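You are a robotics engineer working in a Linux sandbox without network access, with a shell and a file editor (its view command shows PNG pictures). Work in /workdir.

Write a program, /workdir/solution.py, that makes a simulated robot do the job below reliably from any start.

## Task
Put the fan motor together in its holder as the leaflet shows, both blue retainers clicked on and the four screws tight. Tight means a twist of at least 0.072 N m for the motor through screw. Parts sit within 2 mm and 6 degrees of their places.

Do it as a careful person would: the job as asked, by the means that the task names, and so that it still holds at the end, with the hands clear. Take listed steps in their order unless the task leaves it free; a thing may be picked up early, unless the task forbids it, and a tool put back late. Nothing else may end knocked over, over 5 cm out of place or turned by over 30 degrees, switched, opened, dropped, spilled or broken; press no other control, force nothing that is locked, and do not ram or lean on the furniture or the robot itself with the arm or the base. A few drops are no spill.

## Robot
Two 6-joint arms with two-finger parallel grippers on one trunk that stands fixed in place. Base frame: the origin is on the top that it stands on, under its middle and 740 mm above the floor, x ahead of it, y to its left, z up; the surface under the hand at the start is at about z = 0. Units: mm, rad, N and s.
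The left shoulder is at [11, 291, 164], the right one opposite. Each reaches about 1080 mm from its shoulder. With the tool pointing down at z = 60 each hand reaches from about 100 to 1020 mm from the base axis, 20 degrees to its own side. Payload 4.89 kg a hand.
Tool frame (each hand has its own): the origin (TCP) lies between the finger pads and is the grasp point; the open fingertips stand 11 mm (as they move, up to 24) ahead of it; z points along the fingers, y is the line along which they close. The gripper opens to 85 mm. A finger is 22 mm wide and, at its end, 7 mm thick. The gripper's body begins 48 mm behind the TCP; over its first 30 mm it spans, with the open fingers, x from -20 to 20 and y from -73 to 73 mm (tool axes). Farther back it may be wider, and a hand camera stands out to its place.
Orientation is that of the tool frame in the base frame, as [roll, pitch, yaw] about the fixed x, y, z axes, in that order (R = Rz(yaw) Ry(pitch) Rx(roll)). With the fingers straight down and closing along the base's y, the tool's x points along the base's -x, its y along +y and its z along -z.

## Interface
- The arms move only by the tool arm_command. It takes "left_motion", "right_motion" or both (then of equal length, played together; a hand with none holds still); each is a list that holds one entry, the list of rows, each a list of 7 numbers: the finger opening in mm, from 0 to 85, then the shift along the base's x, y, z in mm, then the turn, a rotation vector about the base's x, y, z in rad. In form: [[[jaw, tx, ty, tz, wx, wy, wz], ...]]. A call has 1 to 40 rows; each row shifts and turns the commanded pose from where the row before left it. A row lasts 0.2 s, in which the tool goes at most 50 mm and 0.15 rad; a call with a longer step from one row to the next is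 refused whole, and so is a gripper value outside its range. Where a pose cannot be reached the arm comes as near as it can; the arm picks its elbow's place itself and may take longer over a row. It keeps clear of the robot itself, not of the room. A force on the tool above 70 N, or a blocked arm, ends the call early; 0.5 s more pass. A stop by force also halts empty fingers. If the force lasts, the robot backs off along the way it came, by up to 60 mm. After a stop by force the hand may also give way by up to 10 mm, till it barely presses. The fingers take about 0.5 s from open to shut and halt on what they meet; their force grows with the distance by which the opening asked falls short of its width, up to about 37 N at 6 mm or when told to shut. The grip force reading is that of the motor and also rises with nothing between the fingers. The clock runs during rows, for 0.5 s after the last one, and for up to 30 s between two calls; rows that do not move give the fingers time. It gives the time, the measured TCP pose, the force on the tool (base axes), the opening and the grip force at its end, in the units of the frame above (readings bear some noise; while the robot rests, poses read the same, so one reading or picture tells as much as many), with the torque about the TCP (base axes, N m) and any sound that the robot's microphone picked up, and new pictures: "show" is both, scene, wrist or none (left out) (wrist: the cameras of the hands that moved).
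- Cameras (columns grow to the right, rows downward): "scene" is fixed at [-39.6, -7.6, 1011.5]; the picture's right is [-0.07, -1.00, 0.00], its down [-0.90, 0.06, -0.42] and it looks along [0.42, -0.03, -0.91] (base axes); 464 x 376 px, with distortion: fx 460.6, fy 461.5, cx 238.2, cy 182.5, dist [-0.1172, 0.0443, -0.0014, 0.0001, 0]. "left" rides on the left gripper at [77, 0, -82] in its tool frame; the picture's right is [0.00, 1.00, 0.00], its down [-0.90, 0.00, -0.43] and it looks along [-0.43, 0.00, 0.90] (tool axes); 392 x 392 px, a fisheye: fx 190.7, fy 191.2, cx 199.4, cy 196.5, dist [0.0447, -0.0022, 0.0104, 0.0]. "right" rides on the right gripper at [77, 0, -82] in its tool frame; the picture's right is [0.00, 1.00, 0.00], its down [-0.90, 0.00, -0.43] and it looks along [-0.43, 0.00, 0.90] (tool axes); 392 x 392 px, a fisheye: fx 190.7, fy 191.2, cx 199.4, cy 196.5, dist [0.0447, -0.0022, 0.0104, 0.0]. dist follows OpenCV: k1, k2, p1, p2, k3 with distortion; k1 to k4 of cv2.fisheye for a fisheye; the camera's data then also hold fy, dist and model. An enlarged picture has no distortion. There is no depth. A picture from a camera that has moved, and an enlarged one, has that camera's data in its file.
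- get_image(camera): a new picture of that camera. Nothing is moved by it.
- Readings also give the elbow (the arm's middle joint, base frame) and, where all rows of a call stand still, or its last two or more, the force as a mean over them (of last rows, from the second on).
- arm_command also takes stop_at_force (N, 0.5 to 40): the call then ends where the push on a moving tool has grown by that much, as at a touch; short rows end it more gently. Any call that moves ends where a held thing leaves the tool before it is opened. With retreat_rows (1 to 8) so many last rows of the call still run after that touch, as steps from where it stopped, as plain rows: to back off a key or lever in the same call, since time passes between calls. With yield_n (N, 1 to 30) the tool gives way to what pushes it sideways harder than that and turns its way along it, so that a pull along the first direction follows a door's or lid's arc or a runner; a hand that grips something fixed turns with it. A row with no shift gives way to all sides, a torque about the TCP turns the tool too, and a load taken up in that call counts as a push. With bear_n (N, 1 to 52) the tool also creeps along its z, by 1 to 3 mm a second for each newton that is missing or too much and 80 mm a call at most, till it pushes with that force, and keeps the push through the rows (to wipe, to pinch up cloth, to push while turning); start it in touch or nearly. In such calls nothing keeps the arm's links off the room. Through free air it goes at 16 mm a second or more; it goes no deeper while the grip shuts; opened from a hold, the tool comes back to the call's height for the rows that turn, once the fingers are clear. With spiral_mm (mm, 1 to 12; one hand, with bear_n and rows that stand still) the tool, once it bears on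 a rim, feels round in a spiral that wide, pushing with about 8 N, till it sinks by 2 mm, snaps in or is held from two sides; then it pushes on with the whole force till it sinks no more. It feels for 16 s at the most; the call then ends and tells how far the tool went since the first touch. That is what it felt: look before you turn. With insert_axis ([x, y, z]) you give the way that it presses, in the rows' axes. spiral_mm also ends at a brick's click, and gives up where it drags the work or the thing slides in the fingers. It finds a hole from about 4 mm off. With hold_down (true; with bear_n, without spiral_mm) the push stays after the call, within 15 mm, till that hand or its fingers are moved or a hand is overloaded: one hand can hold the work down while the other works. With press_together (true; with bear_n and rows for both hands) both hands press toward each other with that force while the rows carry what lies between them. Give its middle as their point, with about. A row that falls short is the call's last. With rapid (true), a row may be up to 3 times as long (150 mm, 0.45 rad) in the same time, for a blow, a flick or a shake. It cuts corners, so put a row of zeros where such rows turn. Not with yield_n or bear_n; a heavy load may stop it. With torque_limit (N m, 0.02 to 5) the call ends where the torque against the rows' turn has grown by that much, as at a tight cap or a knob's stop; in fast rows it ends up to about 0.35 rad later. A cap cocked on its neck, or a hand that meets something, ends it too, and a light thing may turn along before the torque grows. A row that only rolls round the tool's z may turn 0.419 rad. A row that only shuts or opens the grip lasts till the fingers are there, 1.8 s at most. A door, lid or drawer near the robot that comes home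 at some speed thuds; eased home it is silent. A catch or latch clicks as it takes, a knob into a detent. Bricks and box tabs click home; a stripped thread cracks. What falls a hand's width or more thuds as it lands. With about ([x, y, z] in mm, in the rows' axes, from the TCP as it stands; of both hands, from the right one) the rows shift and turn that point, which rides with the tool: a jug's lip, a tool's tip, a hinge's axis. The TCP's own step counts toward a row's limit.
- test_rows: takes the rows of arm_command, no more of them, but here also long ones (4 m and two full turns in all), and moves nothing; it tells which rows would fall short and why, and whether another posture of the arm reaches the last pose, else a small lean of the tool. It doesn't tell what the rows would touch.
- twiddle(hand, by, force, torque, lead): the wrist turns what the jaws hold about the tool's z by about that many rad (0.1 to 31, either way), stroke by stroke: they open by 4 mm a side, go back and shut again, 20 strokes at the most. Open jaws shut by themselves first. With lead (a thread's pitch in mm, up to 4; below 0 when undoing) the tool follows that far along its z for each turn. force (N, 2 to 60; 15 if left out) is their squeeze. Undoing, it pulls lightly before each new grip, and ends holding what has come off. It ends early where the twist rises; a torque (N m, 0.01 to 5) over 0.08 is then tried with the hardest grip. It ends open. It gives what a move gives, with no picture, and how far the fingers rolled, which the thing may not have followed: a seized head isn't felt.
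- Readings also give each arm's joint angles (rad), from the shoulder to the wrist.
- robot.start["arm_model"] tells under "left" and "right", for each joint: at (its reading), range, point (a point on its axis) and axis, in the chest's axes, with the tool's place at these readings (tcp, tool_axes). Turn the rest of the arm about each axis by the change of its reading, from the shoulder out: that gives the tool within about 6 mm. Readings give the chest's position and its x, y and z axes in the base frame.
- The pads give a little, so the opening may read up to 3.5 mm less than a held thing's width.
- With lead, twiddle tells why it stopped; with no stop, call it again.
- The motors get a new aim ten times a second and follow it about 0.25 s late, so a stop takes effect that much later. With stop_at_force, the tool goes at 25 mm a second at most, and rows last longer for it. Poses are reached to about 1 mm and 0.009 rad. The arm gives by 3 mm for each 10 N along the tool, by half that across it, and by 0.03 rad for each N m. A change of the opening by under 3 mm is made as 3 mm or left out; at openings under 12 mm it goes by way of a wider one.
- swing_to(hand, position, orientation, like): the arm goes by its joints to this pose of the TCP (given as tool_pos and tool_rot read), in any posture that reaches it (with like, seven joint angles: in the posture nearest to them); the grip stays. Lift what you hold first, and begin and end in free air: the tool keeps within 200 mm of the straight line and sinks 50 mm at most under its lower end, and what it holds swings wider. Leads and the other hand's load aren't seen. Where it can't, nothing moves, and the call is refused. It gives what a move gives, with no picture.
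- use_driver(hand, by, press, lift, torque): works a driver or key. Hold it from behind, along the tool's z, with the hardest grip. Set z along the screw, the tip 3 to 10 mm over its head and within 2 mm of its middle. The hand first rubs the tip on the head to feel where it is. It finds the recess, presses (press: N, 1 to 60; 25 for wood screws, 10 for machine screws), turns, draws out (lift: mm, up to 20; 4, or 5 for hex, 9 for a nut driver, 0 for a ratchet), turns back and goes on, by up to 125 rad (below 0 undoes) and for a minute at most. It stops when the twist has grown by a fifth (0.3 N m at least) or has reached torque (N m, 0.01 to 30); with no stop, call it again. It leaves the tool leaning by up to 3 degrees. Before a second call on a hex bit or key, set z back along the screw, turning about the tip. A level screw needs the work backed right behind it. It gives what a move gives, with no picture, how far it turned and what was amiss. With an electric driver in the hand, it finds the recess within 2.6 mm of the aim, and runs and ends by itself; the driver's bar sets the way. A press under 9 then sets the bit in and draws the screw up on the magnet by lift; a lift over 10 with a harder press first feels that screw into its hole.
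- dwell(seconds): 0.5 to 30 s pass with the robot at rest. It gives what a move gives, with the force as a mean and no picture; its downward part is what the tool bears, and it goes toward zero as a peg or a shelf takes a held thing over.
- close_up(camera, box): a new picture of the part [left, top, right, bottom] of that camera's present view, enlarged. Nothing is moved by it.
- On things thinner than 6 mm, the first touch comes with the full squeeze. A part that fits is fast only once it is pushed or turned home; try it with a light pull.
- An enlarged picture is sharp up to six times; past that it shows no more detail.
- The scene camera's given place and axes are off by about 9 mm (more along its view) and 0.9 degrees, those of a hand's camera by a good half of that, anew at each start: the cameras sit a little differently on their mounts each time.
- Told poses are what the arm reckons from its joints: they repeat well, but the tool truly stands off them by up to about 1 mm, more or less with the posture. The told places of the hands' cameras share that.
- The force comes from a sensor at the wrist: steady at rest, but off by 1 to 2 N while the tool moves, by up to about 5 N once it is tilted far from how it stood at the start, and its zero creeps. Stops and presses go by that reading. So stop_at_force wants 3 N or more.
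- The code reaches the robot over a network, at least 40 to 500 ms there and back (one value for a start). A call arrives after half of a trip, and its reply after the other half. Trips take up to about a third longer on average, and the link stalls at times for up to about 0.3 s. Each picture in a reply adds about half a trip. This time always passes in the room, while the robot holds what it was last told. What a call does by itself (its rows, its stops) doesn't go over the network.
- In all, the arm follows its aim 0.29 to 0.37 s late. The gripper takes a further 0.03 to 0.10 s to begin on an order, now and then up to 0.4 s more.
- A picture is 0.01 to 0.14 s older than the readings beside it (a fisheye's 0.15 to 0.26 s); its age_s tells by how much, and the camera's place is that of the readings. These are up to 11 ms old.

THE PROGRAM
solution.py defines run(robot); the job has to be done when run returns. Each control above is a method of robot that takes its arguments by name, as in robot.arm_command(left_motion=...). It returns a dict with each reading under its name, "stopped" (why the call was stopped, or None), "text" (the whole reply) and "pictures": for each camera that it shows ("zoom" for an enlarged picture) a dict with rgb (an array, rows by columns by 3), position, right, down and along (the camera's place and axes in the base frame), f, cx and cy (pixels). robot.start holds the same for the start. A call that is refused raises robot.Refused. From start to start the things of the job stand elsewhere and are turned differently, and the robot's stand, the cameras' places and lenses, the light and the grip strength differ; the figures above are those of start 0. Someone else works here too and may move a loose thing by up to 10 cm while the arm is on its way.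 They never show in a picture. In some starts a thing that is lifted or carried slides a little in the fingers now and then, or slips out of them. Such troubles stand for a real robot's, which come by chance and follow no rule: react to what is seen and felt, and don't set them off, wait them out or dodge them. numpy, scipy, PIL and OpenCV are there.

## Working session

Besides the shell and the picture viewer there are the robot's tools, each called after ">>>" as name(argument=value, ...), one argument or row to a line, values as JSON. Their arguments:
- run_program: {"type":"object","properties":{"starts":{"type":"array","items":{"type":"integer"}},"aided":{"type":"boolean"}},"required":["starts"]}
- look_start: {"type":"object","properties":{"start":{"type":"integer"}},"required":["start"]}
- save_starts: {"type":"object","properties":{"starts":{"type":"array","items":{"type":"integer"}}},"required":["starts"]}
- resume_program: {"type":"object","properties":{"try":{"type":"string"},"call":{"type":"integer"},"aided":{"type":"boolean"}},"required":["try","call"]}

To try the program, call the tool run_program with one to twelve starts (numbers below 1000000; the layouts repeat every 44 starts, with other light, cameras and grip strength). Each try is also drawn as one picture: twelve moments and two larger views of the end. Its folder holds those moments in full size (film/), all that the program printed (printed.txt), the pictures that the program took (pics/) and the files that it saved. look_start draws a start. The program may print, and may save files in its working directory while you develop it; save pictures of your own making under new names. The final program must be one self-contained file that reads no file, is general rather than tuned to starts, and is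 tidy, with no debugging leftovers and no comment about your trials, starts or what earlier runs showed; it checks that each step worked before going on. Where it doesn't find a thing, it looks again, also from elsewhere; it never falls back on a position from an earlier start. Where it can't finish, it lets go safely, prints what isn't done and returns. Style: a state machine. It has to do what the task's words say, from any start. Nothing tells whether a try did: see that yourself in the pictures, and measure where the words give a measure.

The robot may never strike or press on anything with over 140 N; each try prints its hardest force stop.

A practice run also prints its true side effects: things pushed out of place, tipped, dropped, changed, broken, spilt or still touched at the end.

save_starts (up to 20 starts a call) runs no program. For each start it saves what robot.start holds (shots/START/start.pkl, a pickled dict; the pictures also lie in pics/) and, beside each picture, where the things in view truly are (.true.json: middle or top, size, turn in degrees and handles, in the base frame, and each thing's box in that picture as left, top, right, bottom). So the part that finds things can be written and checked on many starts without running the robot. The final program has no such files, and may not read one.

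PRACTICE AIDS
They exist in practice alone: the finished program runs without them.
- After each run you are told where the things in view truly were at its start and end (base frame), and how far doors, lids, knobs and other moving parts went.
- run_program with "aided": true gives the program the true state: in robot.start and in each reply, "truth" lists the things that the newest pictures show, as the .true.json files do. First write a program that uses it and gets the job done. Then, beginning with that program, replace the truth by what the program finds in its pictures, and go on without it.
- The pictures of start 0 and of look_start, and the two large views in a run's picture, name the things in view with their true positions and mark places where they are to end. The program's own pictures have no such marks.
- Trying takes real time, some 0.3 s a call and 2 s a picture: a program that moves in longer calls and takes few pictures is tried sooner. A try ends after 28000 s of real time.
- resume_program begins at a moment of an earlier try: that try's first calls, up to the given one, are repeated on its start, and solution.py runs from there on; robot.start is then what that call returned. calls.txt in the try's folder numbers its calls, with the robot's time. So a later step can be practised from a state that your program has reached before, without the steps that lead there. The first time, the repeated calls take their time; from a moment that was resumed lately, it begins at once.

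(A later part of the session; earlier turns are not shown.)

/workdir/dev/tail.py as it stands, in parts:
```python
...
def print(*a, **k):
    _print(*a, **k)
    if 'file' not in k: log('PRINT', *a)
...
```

View /tmp/s.png

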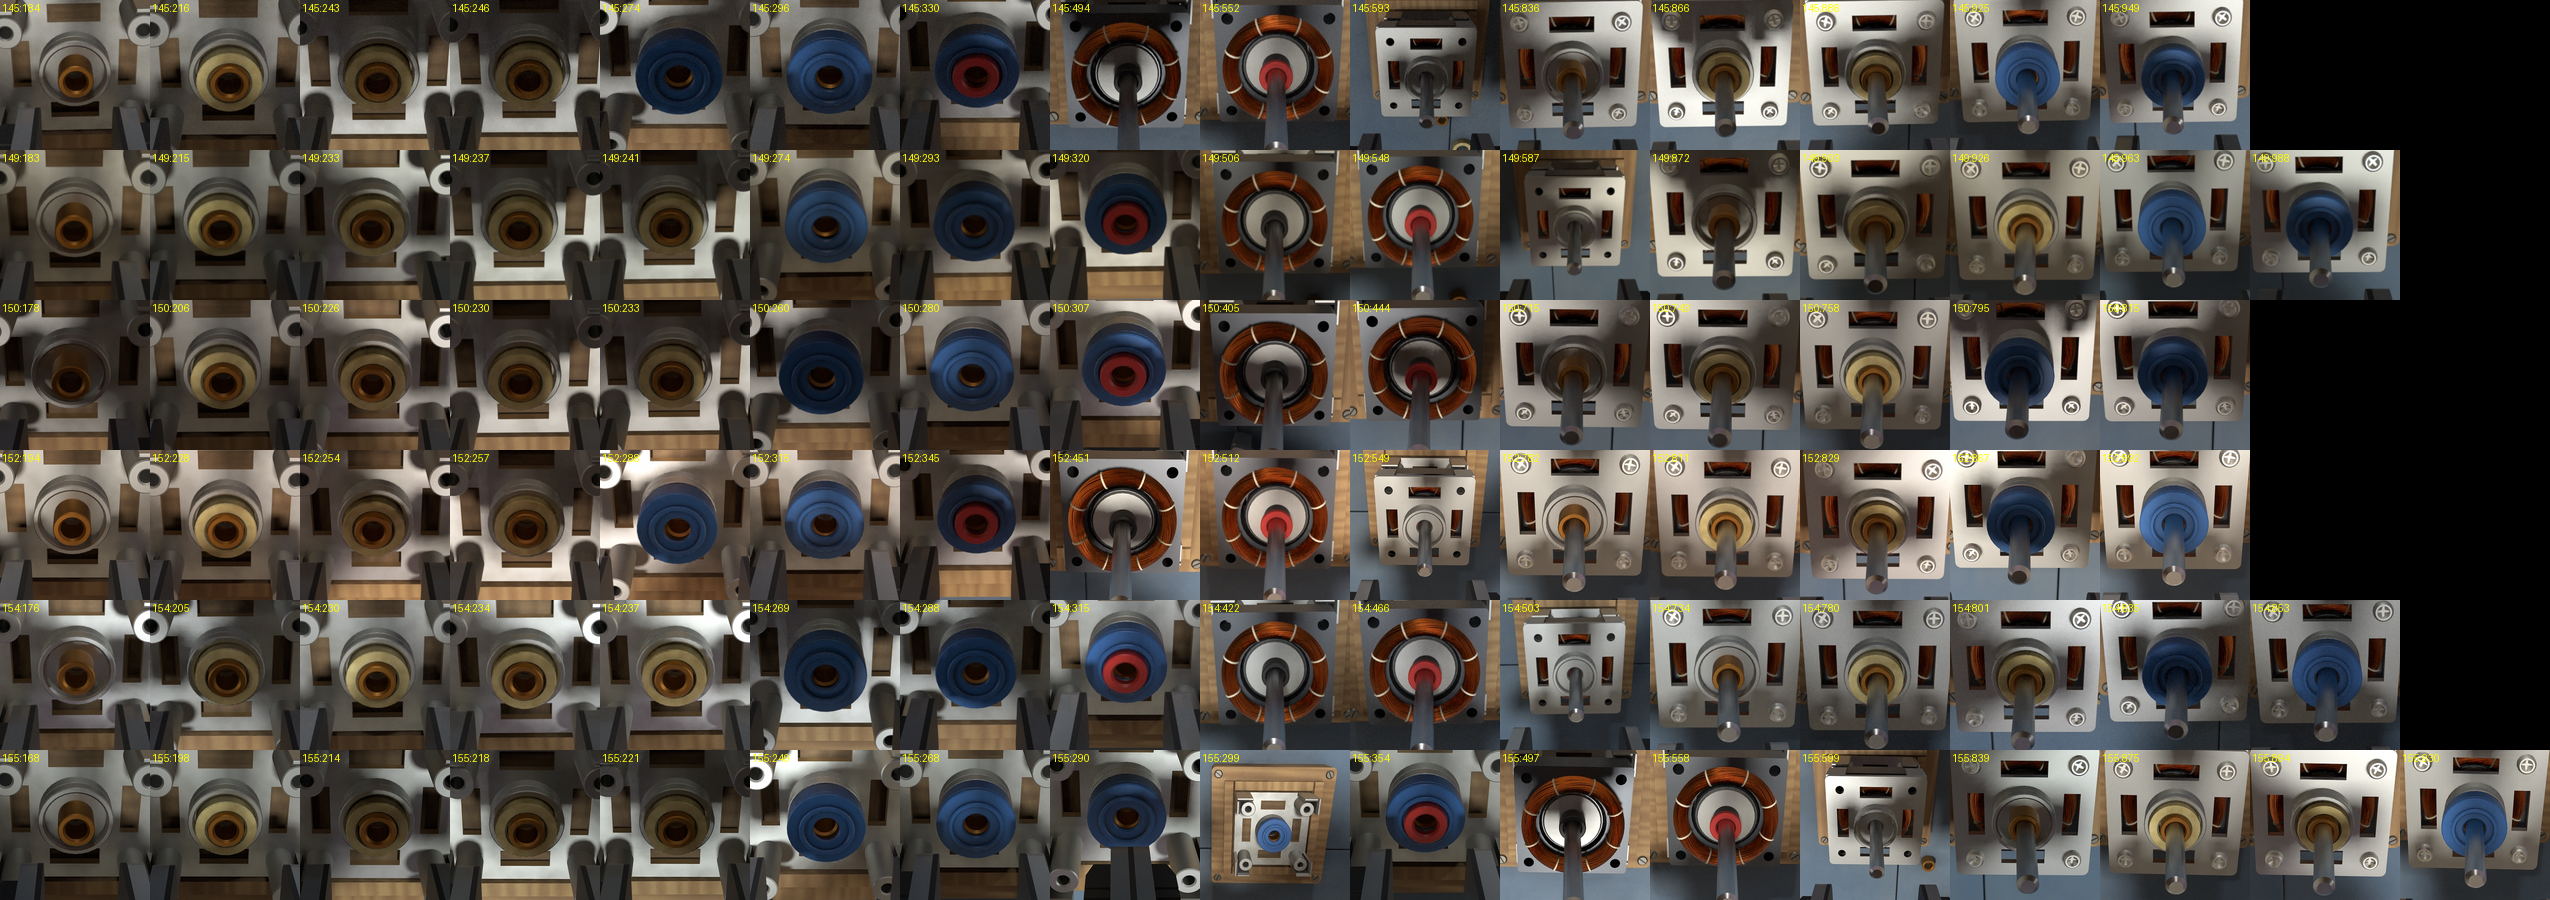

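```bash
cd /workdir && python - <<'E'
import glob, json
from PIL import Image, ImageDraw
ims=[]
for n in range(144,156):
    fs=sorted(glob.glob(f'runs/046_start{n}/film/*.png'))
    im=Image.open(fs[-1]).convert('RGB'); ims.append((n,im,fs[-1]))
print([ (n,i.size,f.split('/')[-1]) for n,i,f in ims])
w,h=ims[0][1].size
s=480/w
W,H=480,int(h*s)
M=Image.new('RGB',(4*W,3*H)); D=ImageDraw.Draw(M)
for k,(n,im,f) in enumerate(ims):
    M.paste(im.resize((W,H),Image.LANCZOS),((k%4)*W,(k//4)*H)); D.text(((k%4)*W+4,(k//4)*H+4),str(n),fill='yellow')
M.save('/tmp/end046.png')
E
for n in 144 145 146 147 148 149 150 151 152 153 154 155; do echo "== $n"; cat runs/046_start$n/printed.txt; done; grep -A1 use_driver runs/046_start144/calls.txt | cut -c1-400
```

```text
[(144, (640, 400), '11_2371s.png'), (145, (640, 400), '11_1720s.png'), (146, (640, 400), '11_1973s.png'), (147, (640, 400), '11_1758s.png'), (148, (640, 400), '11_1704s.png'), (149, (640, 400), '11_2137s.png'), (150, (640, 400), '11_1647s.png'), (151, (640, 400), '11_1913s.png'), (152, (640, 400), '11_1862s.png'), (153, (640, 400), '11_1775s.png'), (154, (640, 400), '11_1574s.png'), (155, (640, 400), '11_2082s.png')]
== 144
pick: the felt ring is not where the fingers took it
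pick: the felt ring is no longer where it was seen
pick: the rotor is not where the fingers took it
place: the bush slipped out of the left hand
confirm: the bush does not sit in its place
== 145
pick: the rotor is no longer where it was seen
== 146
pick: the fingers did not close on the bush
pick: the bush is no longer where it was seen
place: the sleeve slipped out of the left hand
confirm: the sleeve does not sit in its place
== 147
== 148
pick: the fingers did not close on the sleeve
pick: the sleeve is no longer where it was seen
== 149
pick: the stator is no longer where it was seen
place: the screw is not where the fingers took it
place: the screw is not where the fingers took it
== 150
== 151
pick: the felt ring is not where the fingers took it
pick: the felt ring is no longer where it was seen
== 152
== 153
pick: the bush is no longer where it was seen
== 154
pick: the felt ring is not where the fingers took it
== 155
place: the washer slipped out of the right hand
confirm: the washer does not sit in its place
pick: the stator is no longer where it was seen
767 1672.3 s use_driver
768 1675.2 s arm_command
--
775 1711.6 s use_driver
776 1714.4 s arm_command
--
787 1758.3 s use_driver
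788 1761.2 s arm_command
--
799 1806.1 s use_driver
800 1809.0 s arm_command
```

View /tmp/end046.png

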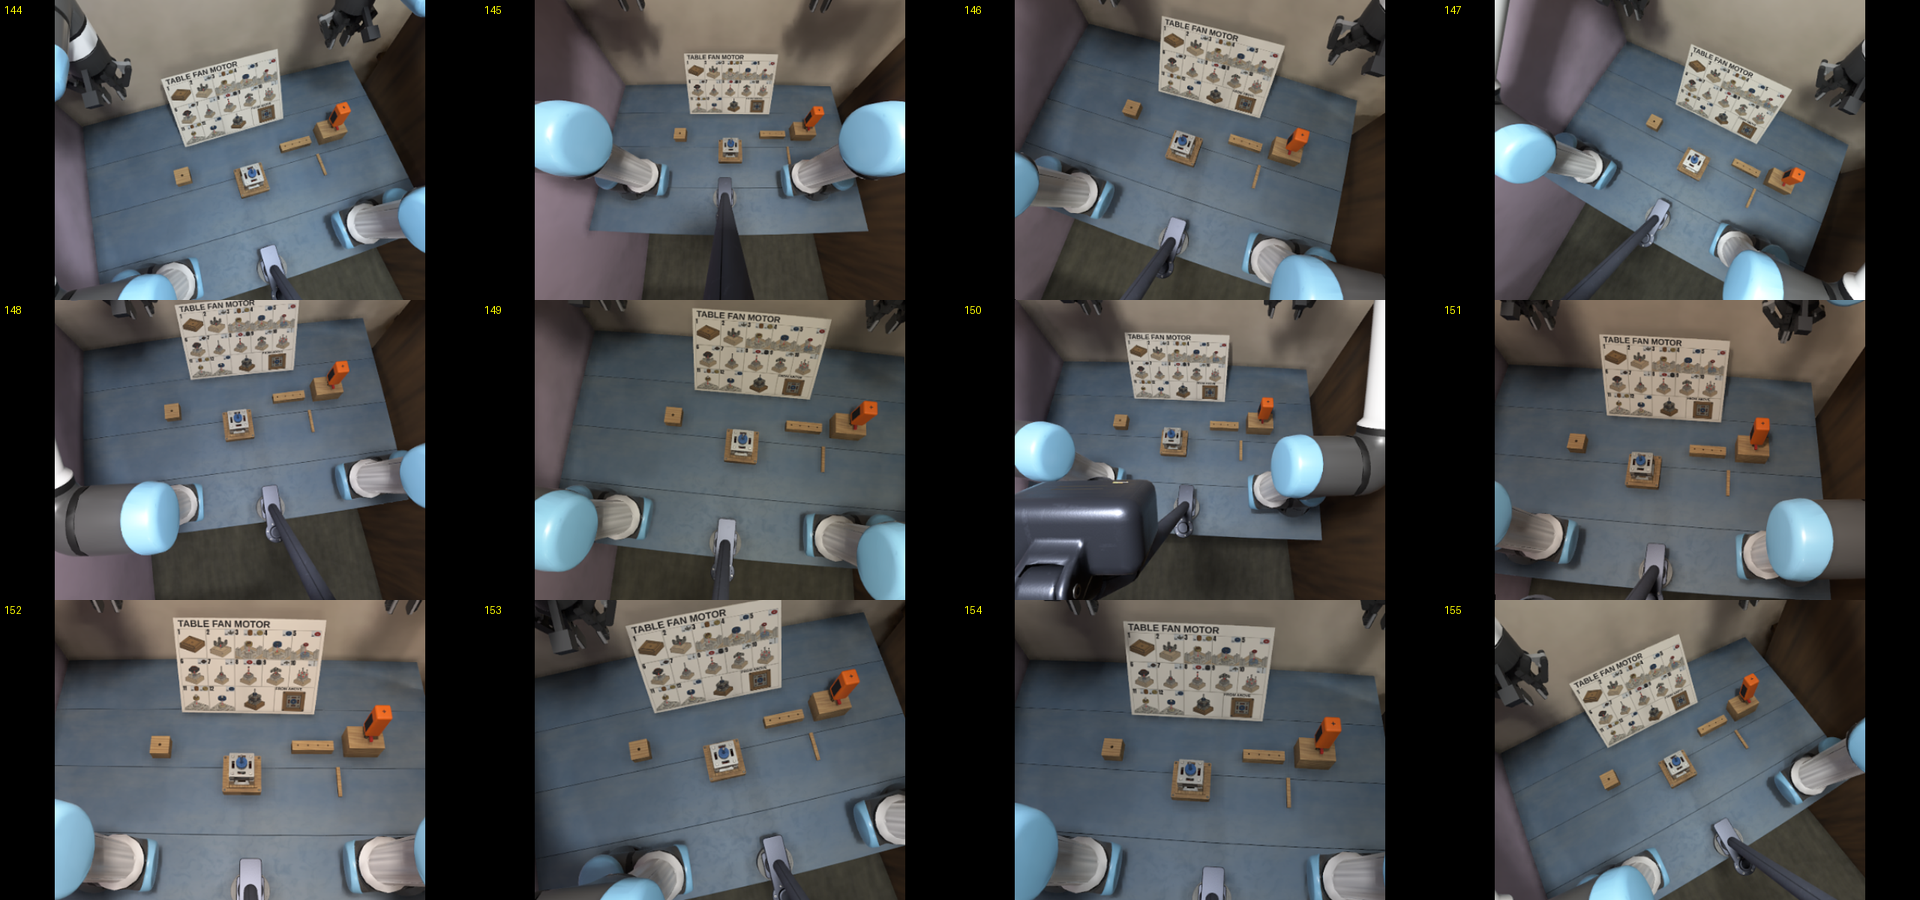

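```bash
cd /workdir && cmp solution.py /tmp/final_046.py && echo same && python - <<'E'
import glob
from PIL import Image, ImageDraw
S=330
M=Image.new('RGB',(6*S,4*S)); D=ImageDraw.Draw(M)
for k,n in enumerate(range(144,156)):
    fs=sorted(glob.glob(f'runs/046_start{n}/pics/*_zoom.png'), key=lambda f:int(f.split('/')[-1].split('_')[0]))
    for j,f in enumerate(fs[-2:]):
        x=((k%3)*2+j)*S; y=(k//3)*S
        M.paste(Image.open(f).convert('RGB').resize((S,S),Image.LANCZOS),(x,y)); D.text((x+3,y+3),f"{n}:{f.split('/')[-1]}",fill='yellow')
M.save('/tmp/last046.png')
E
grep -n -i -E "start [0-9]|run [0-9]|trial|debug|truth|open\(|pickle|imwrite|\.save\(" solution.py | head; python -m py_compile solution.py && echo compiles
```

```text
same
303:        slopes = 100 * np.stack([misses(x + trial / 100) - miss for trial in np.diag(spread)[free]], 1)
compiles
```

View /tmp/last046.png

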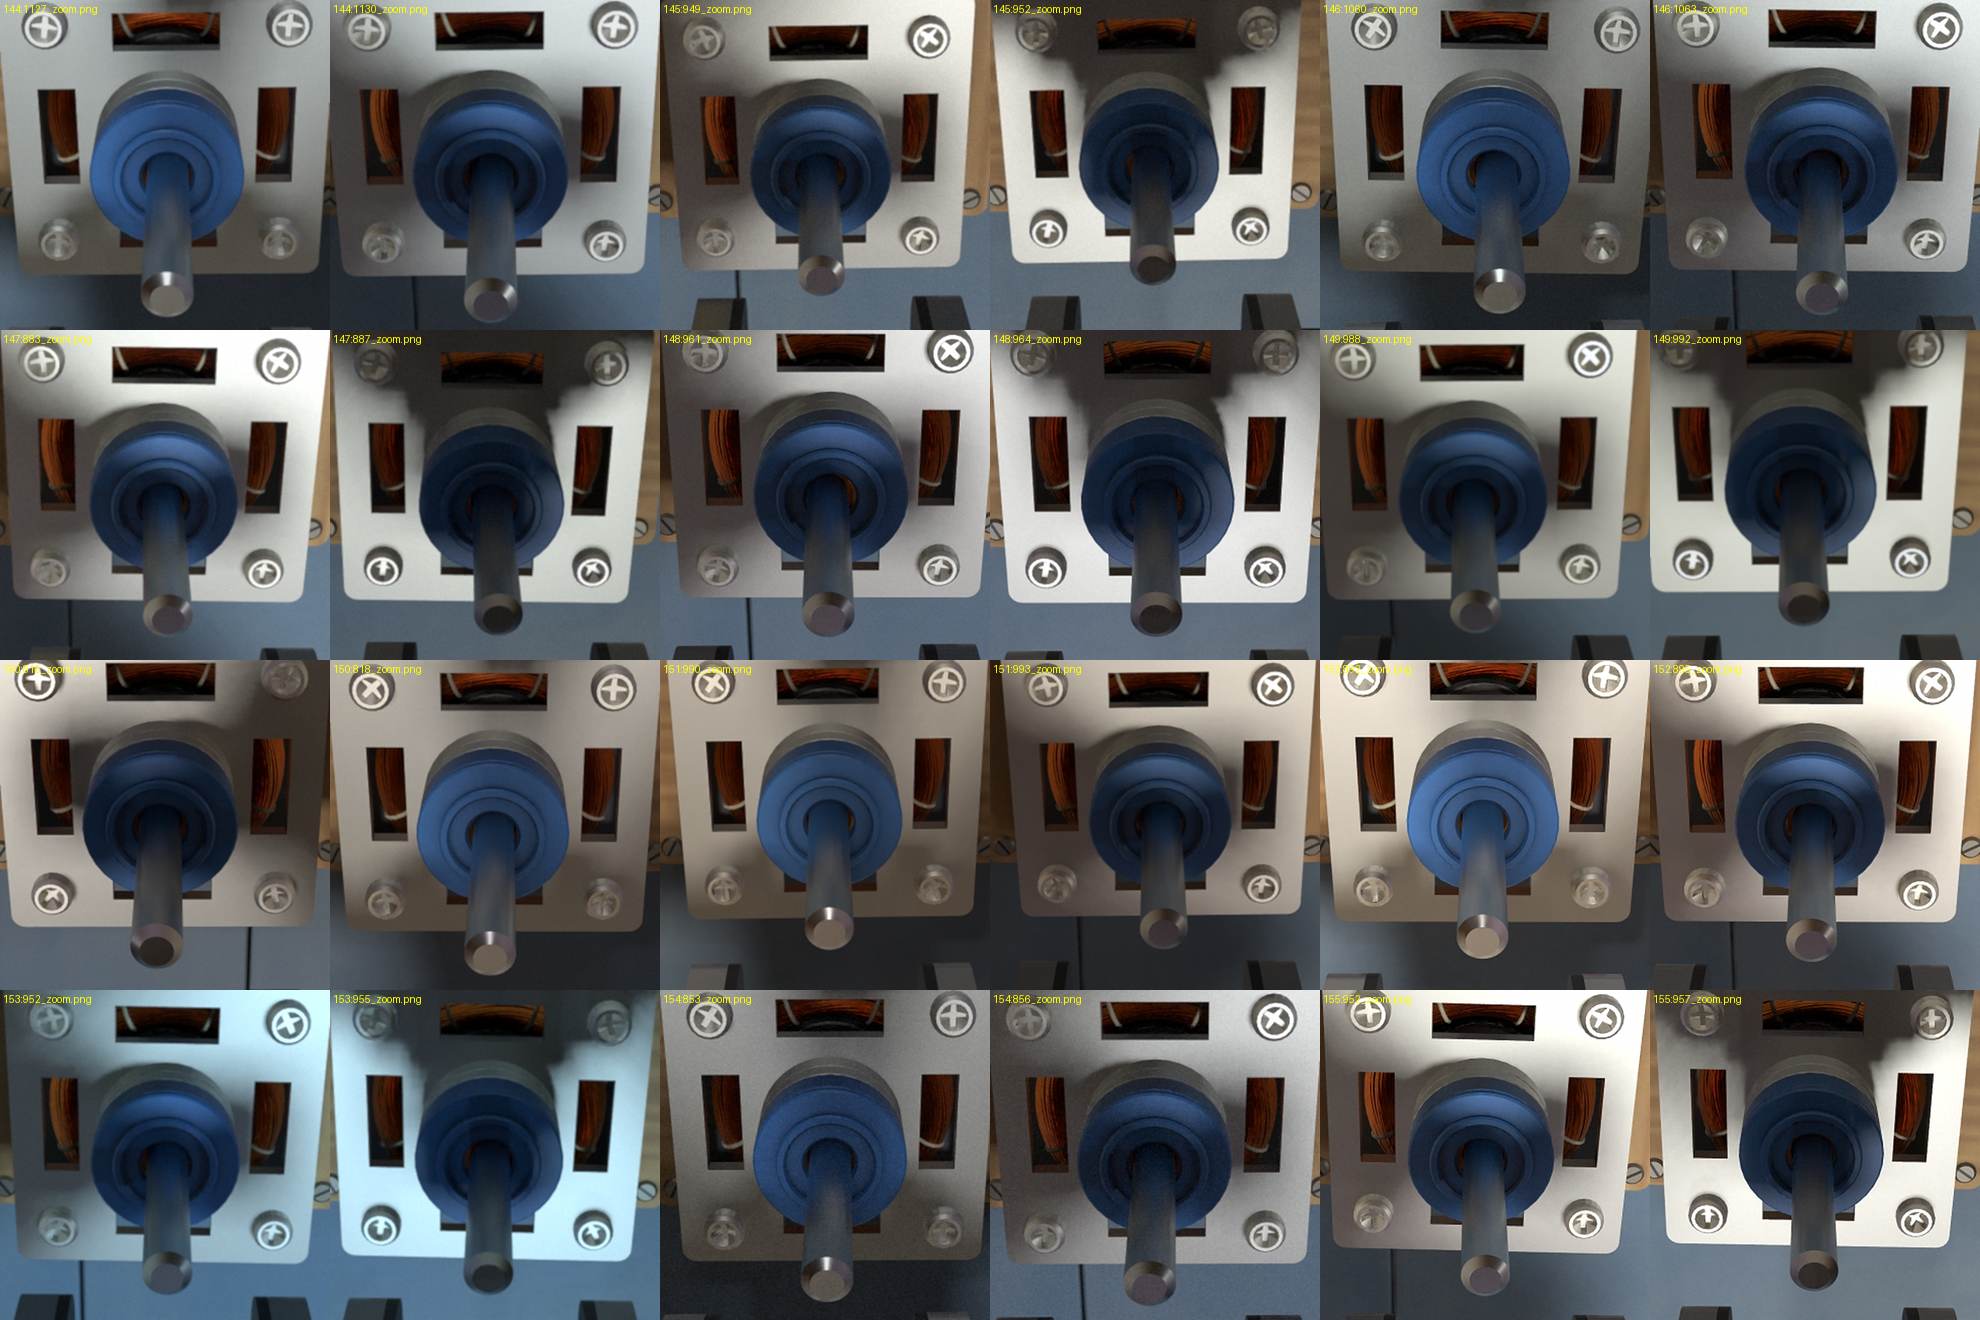

